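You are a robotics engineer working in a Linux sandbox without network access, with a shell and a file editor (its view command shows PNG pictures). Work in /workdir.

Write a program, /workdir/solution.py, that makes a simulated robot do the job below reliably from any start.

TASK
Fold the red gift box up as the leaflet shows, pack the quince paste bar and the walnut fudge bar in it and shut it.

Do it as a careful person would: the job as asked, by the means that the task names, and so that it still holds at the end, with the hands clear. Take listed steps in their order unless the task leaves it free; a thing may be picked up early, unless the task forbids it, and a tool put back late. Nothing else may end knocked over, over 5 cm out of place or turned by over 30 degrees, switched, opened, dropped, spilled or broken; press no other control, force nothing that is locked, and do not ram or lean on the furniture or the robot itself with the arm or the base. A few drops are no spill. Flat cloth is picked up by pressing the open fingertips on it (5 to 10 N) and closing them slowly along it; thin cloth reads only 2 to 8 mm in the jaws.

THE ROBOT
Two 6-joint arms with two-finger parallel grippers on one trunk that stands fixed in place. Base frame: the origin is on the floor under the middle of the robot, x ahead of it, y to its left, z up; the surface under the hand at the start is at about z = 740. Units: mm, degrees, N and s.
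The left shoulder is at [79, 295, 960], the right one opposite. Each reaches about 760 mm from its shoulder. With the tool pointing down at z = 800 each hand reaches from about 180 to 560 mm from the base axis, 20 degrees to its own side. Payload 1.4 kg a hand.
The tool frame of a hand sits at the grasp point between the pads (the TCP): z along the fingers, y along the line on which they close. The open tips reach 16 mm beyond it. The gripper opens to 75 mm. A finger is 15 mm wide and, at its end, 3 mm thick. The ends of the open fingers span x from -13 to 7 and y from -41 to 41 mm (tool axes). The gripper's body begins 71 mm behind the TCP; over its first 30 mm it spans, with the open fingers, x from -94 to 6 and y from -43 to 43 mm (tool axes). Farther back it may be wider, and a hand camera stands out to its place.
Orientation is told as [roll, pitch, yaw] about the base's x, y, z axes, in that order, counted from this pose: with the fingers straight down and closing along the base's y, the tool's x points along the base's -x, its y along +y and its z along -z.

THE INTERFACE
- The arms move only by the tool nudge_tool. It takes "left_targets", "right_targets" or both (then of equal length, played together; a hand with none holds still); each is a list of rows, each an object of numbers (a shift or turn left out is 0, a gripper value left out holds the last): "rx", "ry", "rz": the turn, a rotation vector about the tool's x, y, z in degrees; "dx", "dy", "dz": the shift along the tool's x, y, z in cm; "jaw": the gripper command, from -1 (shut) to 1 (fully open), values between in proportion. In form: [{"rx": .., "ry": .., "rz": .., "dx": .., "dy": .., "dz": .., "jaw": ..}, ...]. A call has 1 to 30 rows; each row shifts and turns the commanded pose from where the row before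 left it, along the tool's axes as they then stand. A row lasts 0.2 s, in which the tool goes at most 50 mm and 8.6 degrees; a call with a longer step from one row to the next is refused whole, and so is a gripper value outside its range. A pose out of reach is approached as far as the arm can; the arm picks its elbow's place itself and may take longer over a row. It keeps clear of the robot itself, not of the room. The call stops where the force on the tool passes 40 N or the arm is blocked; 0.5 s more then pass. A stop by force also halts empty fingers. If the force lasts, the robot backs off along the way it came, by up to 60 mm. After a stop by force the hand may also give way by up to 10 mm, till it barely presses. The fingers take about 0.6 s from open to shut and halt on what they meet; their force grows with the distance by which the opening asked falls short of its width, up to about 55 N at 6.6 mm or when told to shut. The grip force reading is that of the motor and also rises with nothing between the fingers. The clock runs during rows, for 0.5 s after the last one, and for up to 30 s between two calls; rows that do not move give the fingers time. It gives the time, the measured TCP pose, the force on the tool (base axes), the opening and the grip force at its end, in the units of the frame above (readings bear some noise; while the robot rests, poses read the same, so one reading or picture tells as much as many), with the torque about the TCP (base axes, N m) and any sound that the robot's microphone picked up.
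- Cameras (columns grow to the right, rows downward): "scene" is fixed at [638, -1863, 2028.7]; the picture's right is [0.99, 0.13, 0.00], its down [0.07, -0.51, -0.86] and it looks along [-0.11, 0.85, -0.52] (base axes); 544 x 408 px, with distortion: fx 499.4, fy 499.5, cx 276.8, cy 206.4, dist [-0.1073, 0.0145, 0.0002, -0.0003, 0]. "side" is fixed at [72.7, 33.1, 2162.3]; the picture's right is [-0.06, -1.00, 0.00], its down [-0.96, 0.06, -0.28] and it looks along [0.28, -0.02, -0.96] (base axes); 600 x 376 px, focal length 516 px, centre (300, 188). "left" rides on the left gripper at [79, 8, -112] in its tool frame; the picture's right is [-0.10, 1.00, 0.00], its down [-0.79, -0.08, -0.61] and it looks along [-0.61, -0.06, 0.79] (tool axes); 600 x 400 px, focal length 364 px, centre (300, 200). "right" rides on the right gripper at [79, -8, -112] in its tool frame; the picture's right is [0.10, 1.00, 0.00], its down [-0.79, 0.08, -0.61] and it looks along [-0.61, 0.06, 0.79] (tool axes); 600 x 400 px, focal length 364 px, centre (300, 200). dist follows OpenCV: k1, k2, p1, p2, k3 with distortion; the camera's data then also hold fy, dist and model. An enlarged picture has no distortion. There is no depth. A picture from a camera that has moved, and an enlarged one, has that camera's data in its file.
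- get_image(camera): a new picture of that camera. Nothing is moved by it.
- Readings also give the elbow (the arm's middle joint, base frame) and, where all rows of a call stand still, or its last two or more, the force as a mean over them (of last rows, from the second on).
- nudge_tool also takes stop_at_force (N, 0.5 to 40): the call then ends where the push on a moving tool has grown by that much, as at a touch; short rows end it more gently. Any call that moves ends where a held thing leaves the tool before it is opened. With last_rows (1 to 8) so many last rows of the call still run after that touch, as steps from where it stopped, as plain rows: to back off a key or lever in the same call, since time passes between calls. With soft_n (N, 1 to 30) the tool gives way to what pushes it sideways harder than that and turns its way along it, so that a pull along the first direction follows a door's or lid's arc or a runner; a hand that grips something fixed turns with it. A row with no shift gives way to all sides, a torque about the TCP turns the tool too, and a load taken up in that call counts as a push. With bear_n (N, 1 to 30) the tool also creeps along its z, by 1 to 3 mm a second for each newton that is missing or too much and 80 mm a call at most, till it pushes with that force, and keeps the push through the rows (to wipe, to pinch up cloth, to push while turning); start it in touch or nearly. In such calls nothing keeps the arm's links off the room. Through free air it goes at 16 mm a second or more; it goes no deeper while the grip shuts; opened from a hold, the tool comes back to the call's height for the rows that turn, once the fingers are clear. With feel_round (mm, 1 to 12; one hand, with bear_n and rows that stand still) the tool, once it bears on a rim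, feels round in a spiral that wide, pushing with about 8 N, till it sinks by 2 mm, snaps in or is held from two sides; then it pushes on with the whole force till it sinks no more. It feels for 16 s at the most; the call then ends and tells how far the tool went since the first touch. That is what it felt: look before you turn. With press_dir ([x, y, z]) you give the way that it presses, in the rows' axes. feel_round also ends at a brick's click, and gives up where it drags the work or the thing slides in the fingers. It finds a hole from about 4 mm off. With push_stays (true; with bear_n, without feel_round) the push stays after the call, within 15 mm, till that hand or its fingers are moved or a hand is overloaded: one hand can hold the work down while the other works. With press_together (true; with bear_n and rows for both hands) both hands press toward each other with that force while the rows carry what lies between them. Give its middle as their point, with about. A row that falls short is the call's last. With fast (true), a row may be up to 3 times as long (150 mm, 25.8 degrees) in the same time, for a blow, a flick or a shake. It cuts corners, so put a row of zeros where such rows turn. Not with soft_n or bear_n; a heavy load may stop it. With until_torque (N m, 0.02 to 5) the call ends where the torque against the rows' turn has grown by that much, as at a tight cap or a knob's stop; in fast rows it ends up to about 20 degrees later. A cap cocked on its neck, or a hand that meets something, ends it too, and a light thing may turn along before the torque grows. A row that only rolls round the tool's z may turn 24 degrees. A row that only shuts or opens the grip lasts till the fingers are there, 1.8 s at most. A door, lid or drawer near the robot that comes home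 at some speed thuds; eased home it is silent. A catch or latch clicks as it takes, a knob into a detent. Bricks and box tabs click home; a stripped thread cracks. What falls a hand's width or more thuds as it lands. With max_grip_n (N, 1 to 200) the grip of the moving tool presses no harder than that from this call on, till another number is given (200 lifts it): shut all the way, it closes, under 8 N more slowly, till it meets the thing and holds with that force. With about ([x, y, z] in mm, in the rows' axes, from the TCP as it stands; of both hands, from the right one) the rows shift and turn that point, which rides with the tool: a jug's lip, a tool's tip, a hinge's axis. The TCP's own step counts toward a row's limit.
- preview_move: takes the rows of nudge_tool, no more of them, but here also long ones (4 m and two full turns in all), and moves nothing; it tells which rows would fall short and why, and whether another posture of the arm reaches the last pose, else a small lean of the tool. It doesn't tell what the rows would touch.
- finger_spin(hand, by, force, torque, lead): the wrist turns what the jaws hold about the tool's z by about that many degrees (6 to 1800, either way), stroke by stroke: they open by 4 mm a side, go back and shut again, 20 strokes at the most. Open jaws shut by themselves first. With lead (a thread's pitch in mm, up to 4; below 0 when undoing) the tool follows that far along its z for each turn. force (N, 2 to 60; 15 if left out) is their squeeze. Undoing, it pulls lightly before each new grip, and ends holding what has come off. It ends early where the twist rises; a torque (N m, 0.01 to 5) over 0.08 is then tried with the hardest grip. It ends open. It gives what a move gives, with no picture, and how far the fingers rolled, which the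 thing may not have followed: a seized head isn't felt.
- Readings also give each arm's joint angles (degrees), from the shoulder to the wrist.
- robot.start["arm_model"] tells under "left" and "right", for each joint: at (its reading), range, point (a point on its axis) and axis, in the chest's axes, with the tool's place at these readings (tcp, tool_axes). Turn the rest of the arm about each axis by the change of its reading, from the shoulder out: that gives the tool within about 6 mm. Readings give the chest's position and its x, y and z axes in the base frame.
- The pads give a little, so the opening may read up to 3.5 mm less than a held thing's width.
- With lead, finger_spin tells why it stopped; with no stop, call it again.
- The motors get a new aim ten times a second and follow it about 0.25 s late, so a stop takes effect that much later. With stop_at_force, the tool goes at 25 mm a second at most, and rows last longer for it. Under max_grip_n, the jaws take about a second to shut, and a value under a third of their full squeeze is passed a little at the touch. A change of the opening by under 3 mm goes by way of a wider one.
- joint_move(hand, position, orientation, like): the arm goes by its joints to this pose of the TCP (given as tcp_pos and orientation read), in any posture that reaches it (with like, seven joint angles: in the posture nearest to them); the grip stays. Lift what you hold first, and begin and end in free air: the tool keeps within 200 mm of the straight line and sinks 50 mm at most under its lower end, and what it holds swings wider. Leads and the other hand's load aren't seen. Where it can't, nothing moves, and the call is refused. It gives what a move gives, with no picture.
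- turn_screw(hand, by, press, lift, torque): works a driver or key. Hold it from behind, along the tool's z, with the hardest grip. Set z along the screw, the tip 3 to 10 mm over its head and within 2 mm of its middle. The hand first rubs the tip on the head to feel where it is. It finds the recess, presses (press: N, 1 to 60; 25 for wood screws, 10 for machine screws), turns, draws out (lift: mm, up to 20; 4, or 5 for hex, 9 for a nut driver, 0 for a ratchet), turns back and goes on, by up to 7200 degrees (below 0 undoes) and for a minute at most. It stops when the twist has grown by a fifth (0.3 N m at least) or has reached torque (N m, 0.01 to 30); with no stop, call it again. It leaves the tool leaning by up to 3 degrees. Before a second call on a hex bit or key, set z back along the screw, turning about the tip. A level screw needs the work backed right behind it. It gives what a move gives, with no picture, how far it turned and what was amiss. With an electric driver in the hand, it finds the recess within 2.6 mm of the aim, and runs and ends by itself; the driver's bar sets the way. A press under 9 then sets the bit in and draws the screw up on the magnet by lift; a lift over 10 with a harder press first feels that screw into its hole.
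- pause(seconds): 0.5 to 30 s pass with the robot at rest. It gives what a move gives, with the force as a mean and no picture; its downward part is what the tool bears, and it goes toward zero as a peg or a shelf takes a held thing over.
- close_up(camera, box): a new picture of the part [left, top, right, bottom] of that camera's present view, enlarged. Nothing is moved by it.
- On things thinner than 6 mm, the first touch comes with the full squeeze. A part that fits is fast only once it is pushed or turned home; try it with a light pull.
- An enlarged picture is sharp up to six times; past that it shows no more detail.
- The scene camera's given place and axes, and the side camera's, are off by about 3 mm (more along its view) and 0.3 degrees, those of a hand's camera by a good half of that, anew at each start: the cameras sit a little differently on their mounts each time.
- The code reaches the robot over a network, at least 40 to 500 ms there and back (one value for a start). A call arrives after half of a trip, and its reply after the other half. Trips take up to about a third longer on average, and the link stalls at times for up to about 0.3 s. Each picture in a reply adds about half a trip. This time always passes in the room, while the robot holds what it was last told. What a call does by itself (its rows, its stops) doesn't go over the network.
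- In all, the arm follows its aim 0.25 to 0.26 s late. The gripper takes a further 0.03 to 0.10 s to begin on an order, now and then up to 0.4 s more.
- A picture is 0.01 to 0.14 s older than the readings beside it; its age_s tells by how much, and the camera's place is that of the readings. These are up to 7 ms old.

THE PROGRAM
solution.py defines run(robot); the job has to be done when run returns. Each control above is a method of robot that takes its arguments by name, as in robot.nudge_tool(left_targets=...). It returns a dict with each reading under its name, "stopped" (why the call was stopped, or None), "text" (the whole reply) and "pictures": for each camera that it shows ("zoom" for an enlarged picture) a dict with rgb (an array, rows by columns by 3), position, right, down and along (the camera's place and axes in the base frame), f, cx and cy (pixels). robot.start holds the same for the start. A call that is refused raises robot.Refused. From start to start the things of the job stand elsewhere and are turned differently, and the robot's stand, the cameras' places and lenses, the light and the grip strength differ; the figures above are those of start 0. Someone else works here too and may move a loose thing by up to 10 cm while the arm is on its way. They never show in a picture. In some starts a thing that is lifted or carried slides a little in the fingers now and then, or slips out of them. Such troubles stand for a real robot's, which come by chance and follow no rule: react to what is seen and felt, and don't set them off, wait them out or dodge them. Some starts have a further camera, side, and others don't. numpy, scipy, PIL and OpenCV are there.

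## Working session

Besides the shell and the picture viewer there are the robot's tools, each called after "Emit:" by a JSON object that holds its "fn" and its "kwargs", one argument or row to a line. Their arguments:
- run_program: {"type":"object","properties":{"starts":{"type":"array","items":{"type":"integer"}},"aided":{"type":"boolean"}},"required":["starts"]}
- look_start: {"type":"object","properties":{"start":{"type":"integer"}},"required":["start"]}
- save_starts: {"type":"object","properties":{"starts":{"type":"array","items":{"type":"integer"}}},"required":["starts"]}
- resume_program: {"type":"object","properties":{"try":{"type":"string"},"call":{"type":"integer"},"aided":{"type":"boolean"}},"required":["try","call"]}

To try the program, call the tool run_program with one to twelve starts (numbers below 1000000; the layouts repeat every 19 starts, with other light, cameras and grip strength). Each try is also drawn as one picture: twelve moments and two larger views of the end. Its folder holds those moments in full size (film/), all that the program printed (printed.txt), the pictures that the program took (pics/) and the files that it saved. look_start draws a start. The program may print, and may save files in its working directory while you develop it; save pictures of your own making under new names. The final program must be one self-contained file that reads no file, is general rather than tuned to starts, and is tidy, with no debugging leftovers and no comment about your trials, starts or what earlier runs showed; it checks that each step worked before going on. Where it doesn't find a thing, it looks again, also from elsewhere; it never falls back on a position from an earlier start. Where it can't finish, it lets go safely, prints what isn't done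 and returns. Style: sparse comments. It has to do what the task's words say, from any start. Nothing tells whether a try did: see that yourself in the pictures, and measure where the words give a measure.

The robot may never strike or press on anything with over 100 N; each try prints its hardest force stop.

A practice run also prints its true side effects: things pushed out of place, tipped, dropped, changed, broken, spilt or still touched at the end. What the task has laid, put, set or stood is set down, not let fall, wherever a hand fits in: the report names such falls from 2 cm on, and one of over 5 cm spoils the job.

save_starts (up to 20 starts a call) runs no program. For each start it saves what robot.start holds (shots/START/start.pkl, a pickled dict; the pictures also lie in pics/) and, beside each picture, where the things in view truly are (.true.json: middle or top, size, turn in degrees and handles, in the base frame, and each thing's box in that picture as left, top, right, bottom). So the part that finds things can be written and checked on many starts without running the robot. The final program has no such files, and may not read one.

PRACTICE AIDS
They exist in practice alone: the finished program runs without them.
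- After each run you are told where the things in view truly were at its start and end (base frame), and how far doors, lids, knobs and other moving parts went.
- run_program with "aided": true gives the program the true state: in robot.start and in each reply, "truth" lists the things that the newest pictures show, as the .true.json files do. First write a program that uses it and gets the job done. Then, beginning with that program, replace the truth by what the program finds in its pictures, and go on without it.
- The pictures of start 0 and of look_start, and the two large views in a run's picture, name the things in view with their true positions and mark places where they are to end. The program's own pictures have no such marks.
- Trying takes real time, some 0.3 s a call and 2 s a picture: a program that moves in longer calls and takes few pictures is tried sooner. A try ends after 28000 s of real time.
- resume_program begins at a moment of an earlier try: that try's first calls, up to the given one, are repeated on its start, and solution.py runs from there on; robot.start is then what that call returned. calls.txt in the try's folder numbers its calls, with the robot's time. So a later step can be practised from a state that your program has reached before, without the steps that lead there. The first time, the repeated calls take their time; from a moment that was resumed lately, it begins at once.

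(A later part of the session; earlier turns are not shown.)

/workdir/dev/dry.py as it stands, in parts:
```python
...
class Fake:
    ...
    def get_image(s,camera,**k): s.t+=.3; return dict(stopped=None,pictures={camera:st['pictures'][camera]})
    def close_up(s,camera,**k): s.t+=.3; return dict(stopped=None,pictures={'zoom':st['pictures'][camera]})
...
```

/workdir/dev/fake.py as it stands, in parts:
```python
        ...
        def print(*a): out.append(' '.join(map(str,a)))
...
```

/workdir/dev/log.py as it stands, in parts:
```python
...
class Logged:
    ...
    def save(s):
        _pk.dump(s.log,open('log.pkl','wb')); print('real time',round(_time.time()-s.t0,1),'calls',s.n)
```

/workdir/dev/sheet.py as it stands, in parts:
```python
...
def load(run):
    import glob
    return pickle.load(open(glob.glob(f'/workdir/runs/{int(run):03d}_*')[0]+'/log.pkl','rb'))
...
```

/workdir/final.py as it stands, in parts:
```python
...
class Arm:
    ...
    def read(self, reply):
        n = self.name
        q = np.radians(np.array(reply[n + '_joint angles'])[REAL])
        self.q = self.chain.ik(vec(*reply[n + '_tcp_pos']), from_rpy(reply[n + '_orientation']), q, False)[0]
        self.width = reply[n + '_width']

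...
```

View /tmp/s2.png

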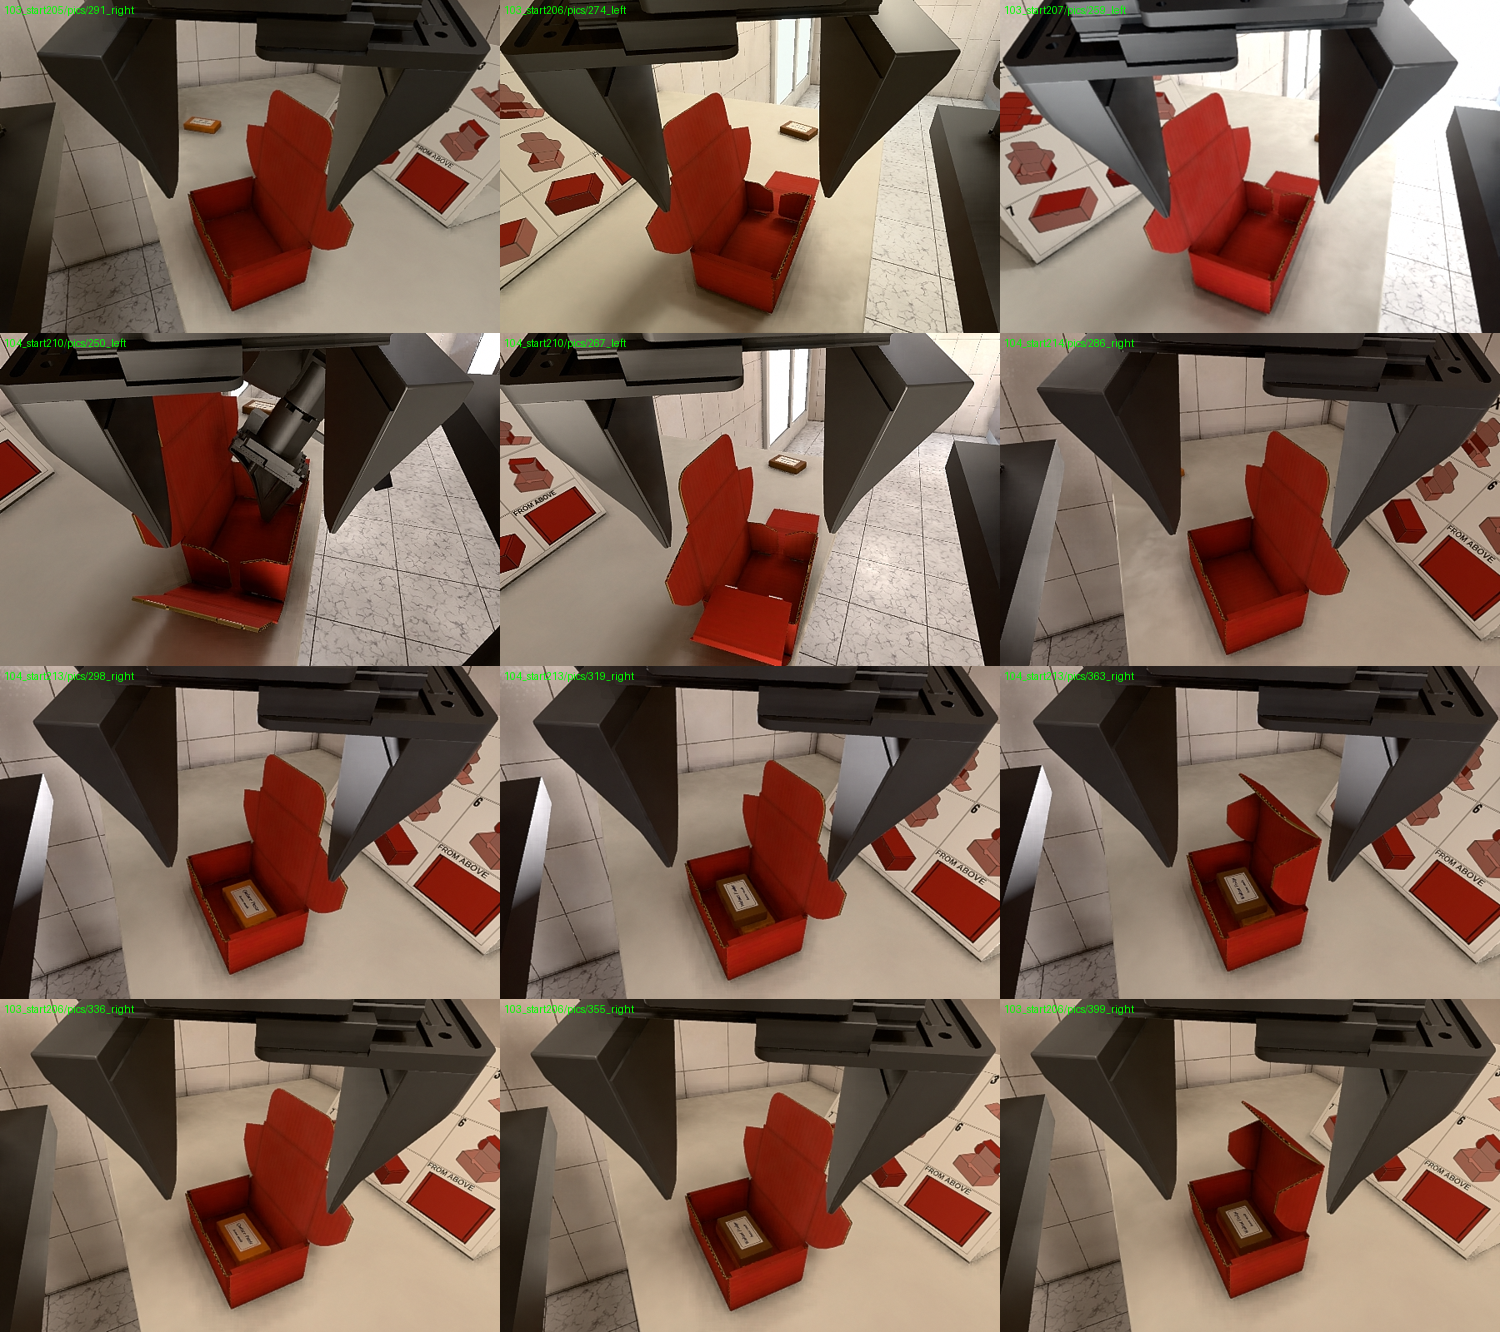

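```bash
cd /workdir && python3 - <<'E'
import pickle,numpy as np
L=pickle.load(open('runs/101_start81/log.pkl','rb'))
for i,(n,a,r) in enumerate(L):
    if 198<=i<=219 and n!='get_image':
        print(i+1,n,{k:len(v) if isinstance(v,list) else v for k,v in a.items()},'L',r.get('left_tcp_pos'),r.get('left_wrist_force'),'R',r.get('right_tcp_pos'),r.get('right_wrist_force'),r.get('right_width'),r['stopped'] and r['stopped'][:60])
E
grep -n "roll " runs/101_start81/dev.txt | cut -c1-200; grep -n "roll" dev/job2.py
```

```text
199 nudge_tool {'left_targets': 5} L [389.8, 56.2, 805.5] [-2.8, 1.1, -0.5] R [391.1, -159.6, 920.7] [1.0, 0.7, 2.9] 0.0 None
200 nudge_tool {'left_targets': 4} L [415.2, 43.5, 768.0] [-3.6, 2.3, 0.5] R [391.0, -159.7, 920.5] [0.2, 0.9, 2.8] 0.0 None
202 nudge_tool {'left_targets': 7} L [414.1, 44.0, 754.7] [-5.4, 3.8, 26.5] R [390.9, -160.0, 920.1] [-0.3, 0.8, 1.6] 0.0 None
203 nudge_tool {'right_targets': 5} L [414.1, 44.0, 754.7] [-4.8, 4.1, 26.1] R [420.8, -194.5, 830.2] [-4.1, -1.6, 0.2] 74.3 None
204 nudge_tool {'right_targets': 14} L [414.2, 43.9, 754.7] [-5.0, 3.6, 25.5] R [417.5, -181.0, 762.7] [-4.8, -8.9, 7.6] 75.1 None
205 nudge_tool {'right_targets': 1} L [414.3, 43.9, 754.6] [-5.9, 4.8, 27.1] R [417.7, -182.1, 764.8] [3.5, -5.4, 5.0] 75.1 None
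206 nudge_tool {'right_targets': 9} L [414.2, 43.8, 754.7] [-5.5, 4.8, 26.0] R [417.4, -167.2, 821.4] [-1.0, -4.2, -1.3] 74.8 None
207 nudge_tool {'right_targets': 5} L [414.2, 43.6, 754.7] [-5.4, 3.6, 25.1] R [416.3, -197.5, 786.7] [1.0, 1.3, 2.0] 74.5 None
208 nudge_tool {'right_targets': 11} L [414.4, 43.5, 754.6] [-5.3, 4.5, 25.5] R [418.1, -178.0, 764.7] [-6.0, -6.9, 7.8] 74.9 None
209 nudge_tool {'right_targets': 1} L [414.4, 43.5, 754.6] [-6.2, 4.3, 26.9] R [418.2, -178.4, 766.9] [1.3, -6.9, 5.6] 75.0 None
210 nudge_tool {'right_targets': 12} L [414.1, 43.4, 754.7] [-5.1, 4.5, 26.6] R [417.5, -184.2, 815.8] [0.0, 0.6, 2.4] 74.6 None
212 nudge_tool {'right_targets': 24} L [414.3, 43.2, 754.7] [-6.1, 3.9, 24.8] R [416.1, -77.8, 882.6] [-0.1, -0.4, -1.9] 30.1 None
213 nudge_tool {'right_targets': 12} L [414.3, 43.0, 754.7] [-5.1, 3.5, 25.1] R [418.8, -211.1, 918.3] [-1.1, 0.3, -2.8] 30.0 None
214 nudge_tool {'right_targets': 14} L [414.4, 42.9, 754.7] [-5.1, 4.6, 24.9] R [380.1, -174.9, 948.5] [-3.3, -2.3, -2.1] 75.0 None
216 nudge_tool {'right_targets': 14} L [414.6, 42.6, 754.8] [-5.0, 4.3, 24.2] R [422.1, -236.6, 892.8] [-0.1, 0.5, 2.0] 0.1 None
217 nudge_tool {'right_targets': 12} L [414.6, 42.4, 754.8] [-5.2, 4.5, 23.7] R [414.1, -90.9, 870.6] [1.1, -1.0, -2.5] 0.1 None
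218 nudge_tool {'right_targets': 18} L [414.8, 42.3, 754.8] [-4.8, 3.5, 24.4] R [414.5, -82.9, 797.4] [-3.4, -3.0, 2.0] 75.1 None
219 nudge_tool {'right_targets': 3} L [417.6, 37.7, 758.4] [0.2, -0.2, -0.4] R [421.2, -76.8, 794.2] [1.0, 1.0, 0.6] 64.1 stopped in row 3 (left hand): the force on the tool passed i
220 nudge_tool {'left_targets': 2, 'max_grip_n': 200} L [417.7, 37.6, 758.7] [-0.4, -0.7, 0.6] R [421.1, -76.6, 794.4] [-1.1, -0.3, -0.4] 64.1 None
92:roll 0 l 181 tip (-80 -6 115) err (-9 5 -2) F (1 1 -2) w0.2 | front=87 fearR=91 fearL=94 outerL=90 bearR=90 topL=7 back=86 innerL=2.8 bearL=90 box 426,4,741 -89 0
93:roll 125 l 183 tip (-46 1 36) err (6 -2 8) F (-1 -1 3) w64.0 | front=87 fearR=91 fearL=94 outerL=90 bearR=90 topL=98 back=86 innerL=33 bearL=90 box 426,5,741 -89 0
94:roll 160 l 184 tip (-64 5 23) err (4 -5 2) F (3 0 4) w27.9 | front=87 fearR=91 fearL=92 outerL=90 bearR=90 topL=98 back=86 innerL=62 bearL=90 box 426,5,741 -89 0
113:roll 0 r 216 tip (86 -7 117) err (8 6 -4) F (1 1 -2) w0.1 | front=86 fearR=91 fearL=90 innerR=9 topR=13 outerR=85 outerL=90 topL=81 back=86 innerL=98 bearL=90 box 426,3,741 -89 0
119:roll 125 r 237 tip (53 -2 42) err (-7 2 5) F (2 -3 2) w49.9 | front=86 fearR=89 fearL=90 innerR=36 topR=91 outerR=88 outerL=90 bearR=89 topL=81 back=86 innerL=98 bearL=90 box 414,-8,741 -91 0
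120:roll 160 r 238 tip (72 2 22) err (-5 -1 3) F (-2 0 3) w28.6 | front=86 fearR=89 fearL=90 innerR=64 topR=97 outerR=89 outerL=90 bearR=89 topL=81 back=86 innerL=98 bearL=90 box 414,-9,741 -91 0
87:        def curl(radius, angle, roll, inward=0, normal=0, jaw=1):
88:            return W.under(-5, radius, angle, hand(180, 25, -roll), inward, normal, jaw=jaw, tip=(7, -18.75 * (jaw + 1), 16.5))
111:            self.roll_side(side, curled)
118:    def roll_side(self, side, curled):
123:        def curl(radius, angle, roll, normal=0, width=0):
124:            return W.under(-5, radius, angle, hand(180, 25, -roll), 0, normal, jaw=opening(width), tip=(7, -width / 2, 16.5))
126:        def over(angle, roll, width, force):
129:            return W(at, hand(180, 30, -roll), force * vec(0, c, -s), opening(width), (7, width / 2 + (3 if angle < 90 else 0), 16.5))
139:            self.note('roll 0', arm)
143:        self.note('roll 125', arm)
145:        self.note('roll 160', arm)
171:        self.note('rolled', arm)
```

```bash
cd /workdir && cp solution.py bak/final_run103.py && python3 - <<'E'
for s in ['104_start210']:
    c=[l.split() for l in open(f'runs/{s}/calls.txt')]
    j=[i for i,x in enumerate(c) if x[3]=='joint_move' and i>5][0]
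    for i in range(j-14,j+2): print(c[i][0],c[i][1],round(float(c[i][1])-float(c[i-1][1]),1),c[i][3])
c=[l.split() for l in open('runs/101_start81/calls.txt')]
print([(c[i][0],round(float(c[i][1])-float(c[i-1][1]),1),c[i][3][0]) for i in list(range(178,192))+list(range(213,222))])
E
ls runs/104_start210/pics | head; sed -n '/def solids(self)/,/def parked/p' solution.py | head -60; grep -n "^HAND\|^BODY\|^FINGER\|^def block" -A4 solution.py | head -30
```

```text
206 481.6 3.6 nudge_tool
207 482.0 0.4 get_image
208 486.6 4.6 nudge_tool
209 489.9 3.3 nudge_tool
210 494.4 4.5 nudge_tool
211 496.1 1.7 nudge_tool
212 497.9 1.8 nudge_tool
213 500.9 3.0 nudge_tool
214 502.3 1.4 nudge_tool
215 504.3 2.0 nudge_tool
216 506.9 2.6 nudge_tool
217 508.2 1.3 nudge_tool
218 510.0 1.8 nudge_tool
219 512.9 2.9 nudge_tool
220 513.9 1.0 joint_move
221 515.0 1.1 joint_move
[('179', 0.2, 'g'), ('180', 5.3, 'n'), ('181', 3.2, 'n'), ('182', 4.4, 'n'), ('183', 1.3, 'n'), ('184', 1.7, 'n'), ('185', 3.4, 'n'), ('186', 1.4, 'n'), ('187', 2.3, 'n'), ('188', 2.0, 'n'), ('189', 1.7, 'n'), ('190', 2.2, 'n'), ('191', 3.3, 'n'), ('192', 0.3, 'g'), ('214', 0.3, 'g'), ('215', 5.4, 'n'), ('216', 3.1, 'n'), ('217', 4.4, 'n'), ('218', 1.3, 'n'), ('219', 1.2, 'n'), ('220', 1.7, 'n'), ('221', 2.8, 'n'), ('222', 1.5, 'n')]
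000_left.json
000_left.png
000_right.json
000_right.png
000_scene.json
000_scene.png
000_side.json
000_side.png
006_left.json
006_left.png
    def solids(self):
        """The hand and the forearm as they stand now, in convex parts."""
        p, R = self.pose()
        parts = [(FINGER + (0, self.width / 2, 0)) * (1, s, 1) for s in (1, -1)] + [BODY]
        return [p + part @ R.T for part in parts] + [ball[:3] + (ball[3] + 5) * BALL for ball in self.balls(self.q)]

    def room(self, q):
        return np.degrees(np.minimum(q - self.chain.lo, self.chain.hi - q).min())

    def fits(self, q, margin=0):
        """Whether these joints keep within their limits, the elbow bent and the arm off the table and the robot's platform."""
        x, _, z, radius = self.balls(q).T
        to_trunk = np.hypot(np.maximum(x - 180, 0), np.maximum(np.abs(z - 865) - 40, 0))
        return self.room(q) >= 0 and q[2] > 0.45 and (z - radius).min() >= TABLE and (to_trunk - radius).min() >= margin

    def reach(self, step, near=None):
        """Joints for a step. Where they don't fit, the hand leans a little to or from the shoulder."""
        axis = np.cross(step.at - self.chain.points[0], UP)
        for lean in sorted(range(-8, 15, 2), key=abs):
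            R = turn(axis, lean) @ step.R
            p = step.at - R @ step.tip
            q, miss = self.solve(p, R) if near is None else self.joints(p, R, near)
            if miss < 1 and self.fits(q):
                return q
        raise Failed('the %s hand cannot reach %s' % (self.name, step.at.round()))

    def level_way(self, goal):
        """Steps along the straight line in the joints' space, but all at the goal's height."""
        end = self.reach(goal)
        poses = [self.true(self.aim + (end - self.aim) * s) for s in np.linspace(0, 1, 6)[1:]]
        return [Step(vec(*(p + R @ goal.tip)[:2], goal.at[2]), R, tip=goal.tip) for p, R in poses]

    def comfort(self, steps):
        """The least room, in degrees, that the joints keep to their limits at these steps."""
        return min(self.room(q) - 10 * miss - 90 * (not self.fits(q)) for step in steps for q, miss in [self.solve(step.p, step.R)])

    def command(self, q):
        """The next command, which takes the joints to q and bends their springs for the wanted push."""
        lead, self.aim = LAG * (q - self.aim), q
        want = q + self.trim
        self.side, self.want = np.clip(self.side + (want - self.want) / np.radians(0.25), -1, 1), want
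        bend = self.jacobian()[:3].T @ self.push / STIFF
        qc = np.clip(want + bend + (self.band + PLAY) * self.side + lead, self.chain.lo + 0.01, self.chain.hi - 0.01)
        return *self.chain.fk(qc)[:2], self.jaw

    def row(self, p, R, jaw):
        p0, R0 = self.sent
        d, w = R0.T @ (p - p0), logm(R0.T @ R)
        k = min(1, 48 / max(np.linalg.norm(d), 1e-9), 0.147 / max(np.linalg.norm(w), 1e-9))
        self.sent = p0 + R0 @ d * k, R0 @ expm(w * k)
        values = np.r_[d * k / 10, np.degrees(w * k), jaw]
        return dict(zip(('dx', 'dy', 'dz', 'rx', 'ry', 'rz', 'jaw'), map(float, values)))


class Rig:
    def __init__(self, robot):
        self.robot = robot
        self.left, self.right = Arm('left', robot.start), Arm('right', robot.start)
        self.arms = self.left, self.right
        self.clicks = 0
485:HAND = np.array([(x, y, -82, 12) for x in (-83, -44, -5) for y in (-32, 0, 32)]
486-                + [(-44.5, 0, z, 31) for z in (-105, -135, -170)]
487-                + [(79, 0, -112, 20), (40, 0, -118, 9), (5, 0, -124, 9)], float)
488-
489-
490:FINGER = np.array([(x, y, z) for z, back, thick in ((16.5, -7, 3), (-25, -40, 18), (-52, -90, 32), (-75, -94, 32))
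491-                   for x in (7, back) for y in (0, thick)], float)
492:BODY = np.array(list(product((-94, 12), (-60, 60), (-64, -110))), float)
493-BALL = np.array([unit(d) for d in product((-1, 0, 1), repeat=3) if any(d)])
494-
495-
496-class Failed(Exception):
```

```bash
cd /workdir && cmp solution.py bak/final_run103.py && cat > solution.py <<'E'
import numpy as np


def run(robot):
    s = robot.start
    print({k: s[k] for k in s if k.endswith(('tcp_pos', 'force', 'width', 'orientation')) or k == 'stopped'})
    for name in 'side', 'scene':
        p = robot.get_image(camera=name)['pictures'][name]
        d = np.array([420, 30, 850]) - np.array(p['position'])
        x, y = (p['f'] * (d @ p[a]) / (d @ p['along']) + p[c] for a, c in (('right', 'cx'), ('down', 'cy')))
        r = p['f'] * 230 / (d @ p['along'])
        robot.close_up(camera=name, box=[int(x - r), int(y - 0.7 * r), int(x + r), int(y + 0.7 * r)])
    robot.get_image(camera='left')
    robot.get_image(camera='right')
E
```

```text
(no output)
```

Emit:
{"fn": "resume_program", "kwargs": {
  "try": "104_start210",
  "call": 212
}}

```text
start 210: the program ran to its end; ended at 501 s after 6 calls; force stops 0; side effects: gift box is still touched; gift box left inner is still touched; picture: runs/105_start210/film.png
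truly, at the start (base frame, mm): red gift box middle [463.0, 173.0, 741.0], turned -92.0 degrees; quince paste bar middle [502.0, 527.0, 749.0], turned -118.0 degrees; red gift box inside top [467.0, 173.0, 743.0], turned -92.0 degrees; walnut fudge bar middle [557.0, -298.0, 749.0], turned 82.0 degrees; red gift box left front ear middle [383.0, 286.0, 741.0], turned to -0.0 degrees (shut 90.0, open 0.0); red gift box left inner wall middle [472.0, 365.0, 741.0], turned to 0.0 degrees (shut 90.0, open 0.0); red gift box left wall top middle [470.0, 330.0, 741.0], turned to 0.0 degrees (shut 90.0, open 0.0); red gift box left outer wall middle [469.0, 294.0, 741.0], turned to -0.0 degrees (shut 90.0, open 0.0); red gift box front wall middle [377.0, 177.0, 741.0], turned to 0.0 degrees (shut 90.0, open 0.0)
truly, at the end (base frame, mm): red gift box middle [430.0, -1.0, 741.0], turned -89.0 degrees; quince paste bar middle [502.0, 527.0, 749.0], turned -118.0 degrees; red gift box inside top [434.0, -1.0, 743.0], turned -89.0 degrees; walnut fudge bar middle [525.0, -420.0, 749.0], turned 166.0 degrees; red gift box left outer wall middle [429.0, 88.0, 774.0], turned to 89.1 degrees (shut 90.0, open 0.0); red gift box left inner wall middle [429.0, 71.0, 775.0], turned to 63.0 degrees (shut 90.0, open 0.0); red gift box left wall top middle [429.0, 85.0, 806.0], turned to 98.2 degrees (shut 90.0, open 0.0); red gift box left front ear middle [398.0, 84.0, 773.0], turned to 89.4 degrees (shut 90.0, open 0.0); red gift box left back ear middle [461.0, 85.0, 774.0], turned to 89.4 degrees (shut 90.0, open 0.0); red gift box right front ear middle [400.0, -85.0, 773.0], turned to 91.6 degrees (shut 90.0, open 0.0); red gift box front wall middle [375.0, -2.0, 774.0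], turned to 88.3 degrees (shut 90.0, open 0.0); red gift box right back ear middle [464.0, -87.0, 774.0], turned to 86.2 degrees (shut 90.0, open 0.0); red gift box back wall middle [486.0, 0.0, 774.0], turned to 86.7 degrees (shut 90.0, open 0.0); red gift box right outer wall middle [432.0, -122.0, 742.0], turned to 0.3 degrees (shut 90.0, open 0.0); red gift box left lid wing middle [490.0, 101.0, 859.0], turned to 0.1 degrees (shut 90.0, open 0.0); red gift box right wall top middle [433.0, -158.0, 742.0], turned to 0.2 degrees (shut 90.0, open 0.0)
truly, parts that move: red gift box left front ear turns from 90 (shut) to 0 (open) degrees: -0 at the start, -33.2 to 158.3 on the way, 89.4 at the end; red gift box left inner wall turns from 90 (shut) to 0 (open) degrees: 0 at the start, 0 to 63 on the way, 63 at the end; red gift box left wall top turns from 90 (shut) to 0 (open) degrees: 0 at the start, 0 to 98.3 on the way, 98.2 at the end; red gift box left outer wall turns from 90 (shut) to 0 (open) degrees: -0 at the start, -0 to 89.1 on the way, 89.1 at the end; red gift box front wall turns from 90 (shut) to 0 (open) degrees: 0 at the start, 0 to 148.3 on the way, 88.3 at the end; red gift box left back ear turns from 90 (shut) to 0 (open) degrees: 0 at the start, -27.9 to 149.2 on the way, 89.4 at the end; red gift box right front ear turns from 90 (shut) to 0 (open) degrees: -0 at the start, -33.2 to 156.3 on the way, 91.6 at the end; red gift box back wall turns from 90 (shut) to 0 (open) degrees: -0 at the start, -0.3 to 147 on the way, 86.7 at the end
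{'stopped': None, 'left_tcp_pos': [425.5, 74.9, 787.8], 'left_orientation': [0.0, -33.4, 2.3], 'left_wrist_force': [-0.6, -1.8, 4.5], 'left_width': 28.7, 'left_grip_force': 1.3, 'right_tcp_pos': [417.6, -33.6, 762.2], 'right_orientation': [15.2, -29.7, -3.3], 'right_wrist_force': [-2.9, -2.7, 12.0], 'right_width': 0.0, 'right_grip_force': 41.7}
```

Emit:
{"fn": "resume_program", "kwargs": {
  "try": "104_start210",
  "call": 213
}}

```text
start 210: the program ran to its end; ended at 504 s after 6 calls; force stops 1, the hardest at 40 N; side effects: gift box is still touched; gift box left side is still touched; gift box left inner is still touched; picture: runs/106_start210/film.png
truly, at the start (base frame, mm): red gift box middle [463.0, 173.0, 741.0], turned -92.0 degrees; quince paste bar middle [502.0, 527.0, 749.0], turned -118.0 degrees; red gift box inside top [467.0, 173.0, 743.0], turned -92.0 degrees; walnut fudge bar middle [557.0, -298.0, 749.0], turned 82.0 degrees; red gift box left front ear middle [383.0, 286.0, 741.0], turned to -0.0 degrees (shut 90.0, open 0.0); red gift box left inner wall middle [472.0, 365.0, 741.0], turned to 0.0 degrees (shut 90.0, open 0.0); red gift box left wall top middle [470.0, 330.0, 741.0], turned to 0.0 degrees (shut 90.0, open 0.0); red gift box left outer wall middle [469.0, 294.0, 741.0], turned to -0.0 degrees (shut 90.0, open 0.0); red gift box front wall middle [377.0, 177.0, 741.0], turned to 0.0 degrees (shut 90.0, open 0.0)
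truly, at the end (base frame, mm): red gift box middle [431.0, -1.0, 742.0], turned -89.0 degrees; quince paste bar middle [502.0, 527.0, 749.0], turned -118.0 degrees; red gift box inside top [435.0, -1.0, 744.0], turned -89.0 degrees; walnut fudge bar middle [525.0, -420.0, 749.0], turned 166.0 degrees; red gift box left inner wall middle [430.0, 81.0, 777.0], turned to 108.4 degrees (shut 90.0, open 0.0); red gift box left outer wall middle [430.0, 87.0, 774.0], turned to 89.9 degrees (shut 90.0, open 0.0); red gift box left wall top middle [430.0, 84.0, 808.0], turned to 71.8 degrees (shut 90.0, open 0.0); red gift box left front ear middle [399.0, 84.0, 774.0], turned to 89.5 degrees (shut 90.0, open 0.0); red gift box left back ear middle [463.0, 85.0, 774.0], turned to 89.5 degrees (shut 90.0, open 0.0); red gift box front wall middle [376.0, -2.0, 775.0], turned to 87.0 degrees (shut 90.0, open 0.0); red gift box right front ear middle [401.0, -86.0, 776.0], turned to 91.6 degrees (shut 90.0, open 0.0); red gift box right back ear middle [465.0, -87.0, 776.0], turned to 86.1 degrees (shut 90.0, open 0.0); red gift box back wall middle [488.0, 0.0, 775.0], turned to 86.3 degrees (shut 90.0, open 0.0); red gift box right outer wall middle [433.0, -122.0, 744.0], turned to 0.4 degrees (shut 90.0, open 0.0); red gift box left lid wing middle [492.0, 102.0, 859.0], turned to 0.1 degrees (shut 90.0, open 0.0); red gift box right wall top middle [433.0, -158.0, 745.0], turned to 0.2 degrees (shut 90.0, open 0.0)
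truly, parts that move: red gift box left front ear turns from 90 (shut) to 0 (open) degrees: -0 at the start, -0 to 89.5 on the way, 89.5 at the end; red gift box left inner wall turns from 90 (shut) to 0 (open) degrees: 0 at the start, 0 to 108.6 on the way, 108.4 at the end; red gift box left wall top turns from 90 (shut) to 0 (open) degrees: 0 at the start, 0 to 98.3 on the way, 71.8 at the end; red gift box left outer wall turns from 90 (shut) to 0 (open) degrees: -0 at the start, -0 to 89.9 on the way, 89.9 at the end; red gift box front wall turns from 90 (shut) to 0 (open) degrees: 0 at the start, 0 to 88.3 on the way, 87 at the end; red gift box left back ear turns from 90 (shut) to 0 (open) degrees: 89.5 at the start, 89.5 to 89.5 on the way, 89.5 at the end; red gift box right front ear turns from 90 (shut) to 0 (open) degrees: 91.6 at the start, 91.6 to 91.6 on the way, 91.6 at the end; red gift box right back ear turns from 90 (shut) to 0 (open) degrees: 86.2 at the start, 86.1 to 86.2 on the way, 86.1 at the end
{'stopped': 'stopped in row 4 (right hand): the force on the tool passed its limit at 40 N (the readings are from after the stop); the commanded pose is now the measured one', 'left_tcp_pos': [426.8, 76.8, 791.2], 'left_orientation': [-2.6, -32.7, 3.5], 'left_wrist_force': [0.0, 0.4, 1.3], 'left_mean force': [2.17, -0.64, 0.12], 'left_width': 8.7, 'left_grip_force': 54.2, 'right_tcp_pos': [420.1, -29.2, 766.0], 'right_orientation': [16.5, -30.3, -3.7], 'right_wrist_force': [-0.7, -0.1, -0.1], 'right_mean force': [-2.31, -1.64, 9.9], 'right_width': 0.0, 'right_grip_force': 0.1}
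```

```bash
cd /workdir && cp bak/final_run103.py solution.py && cmp solution.py runs/104_start218/solution.py && echo restored && python3 - <<'E'
import glob,os
from PIL import Image, ImageDraw
ds=sorted(glob.glob('runs/10[5-9]_*'))
print(ds)
fs=[f for d in ds for f in sorted(glob.glob(d+'/pics/*.png')) if not os.path.basename(f).startswith('000') and 'side' not in f and 'scene' not in f]
print(fs)
sheet=Image.new('RGB',(600*2,400*4))
for k,f in enumerate(fs[:8]):
    im=Image.open(f).convert('RGB')
    if 'zoom' not in f: im=im.rotate(180)
    im.thumbnail((600,400))
    ImageDraw.Draw(im).text((4,4),f,fill=(0,255,0))
    sheet.paste(im,(600*(k%2),400*(k//2)))
sheet.save('/tmp/s3.png')
E
```

```text
restored
['runs/105_start210', 'runs/106_start210']
['runs/105_start210/pics/258_zoom.png', 'runs/105_start210/pics/260_zoom.png', 'runs/105_start210/pics/261_left.png', 'runs/105_start210/pics/262_right.png', 'runs/106_start210/pics/260_zoom.png', 'runs/106_start210/pics/262_zoom.png', 'runs/106_start210/pics/263_left.png', 'runs/106_start210/pics/264_right.png']
```

View /tmp/s3.png

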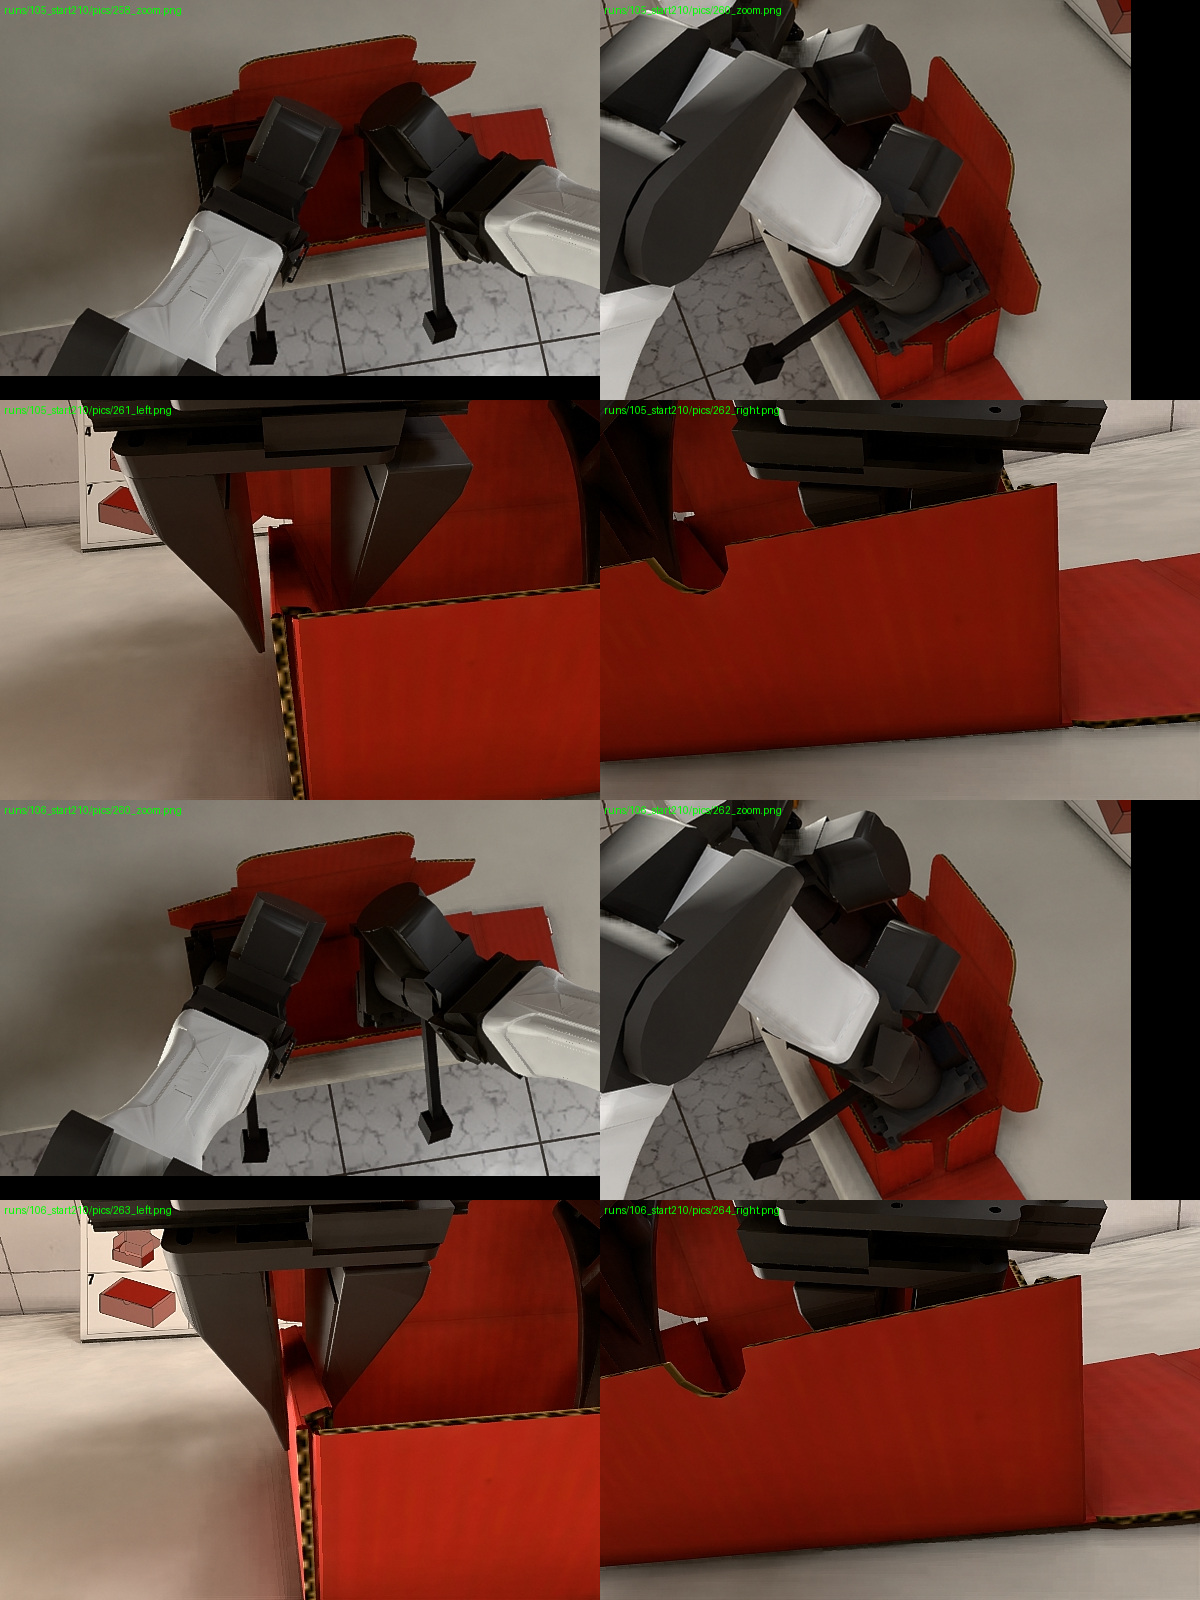

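```bash
cd /workdir && for d in runs/103_start* runs/104_start*; do cmp solution.py $d/solution.py || echo DIFF $d; done; python3 -c "import ast;ast.parse(open('solution.py').read());print('parses; same file as in all 19 tries')"; grep -n -E "open\(|truth|pickle|\.save|imwrite|sleep|import os|note\(|print\(" solution.py; grep -n "#" solution.py
```

```text
parses; same file as in all 19 tries
997:            print('The box is folded, packed and shut.')
1000:            print('Stopped: %s. Not done: %s.' % (why, '; '.join(stage[0] for stage in stages)))
1010:                print('Starting over:', why)
91:# The blank, in its own frame: u to the right, v towards the lid, w up from the table.
389:        # The edges of a shut lid are drawn to those of the walls.
450:        # A bright wrapper tints its own shadow.
873:# Nooks of the blank's outline in pairs; a fingertip in each cages the blank.
1026:    # Looking
1103:            # Only a low view shows a lid that is nearly shut.
1123:                # One picture alone gives the place less well than it was known.
1141:    # Holding the card down
1156:    # Making room
1225:            # On the way out, friction draws a lagging fingertip harder onto the table; it is relieved till it catches up.
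1236:    # The front and the back wall
1309:            # With the front wall held down, lifting all the rest breaks that wall's crease in.
1365:    # The ears and the side walls
1504:        # If the tabs stub on the base, closing on the way up lifts them over it.
1508:        # In a light pinch the outer finger slips and the inner one drags the tabs down.
1538:    # The bars
1646:    # The lid
1756:            # The stroke runs to the front, which keeps the back wall upright.
```

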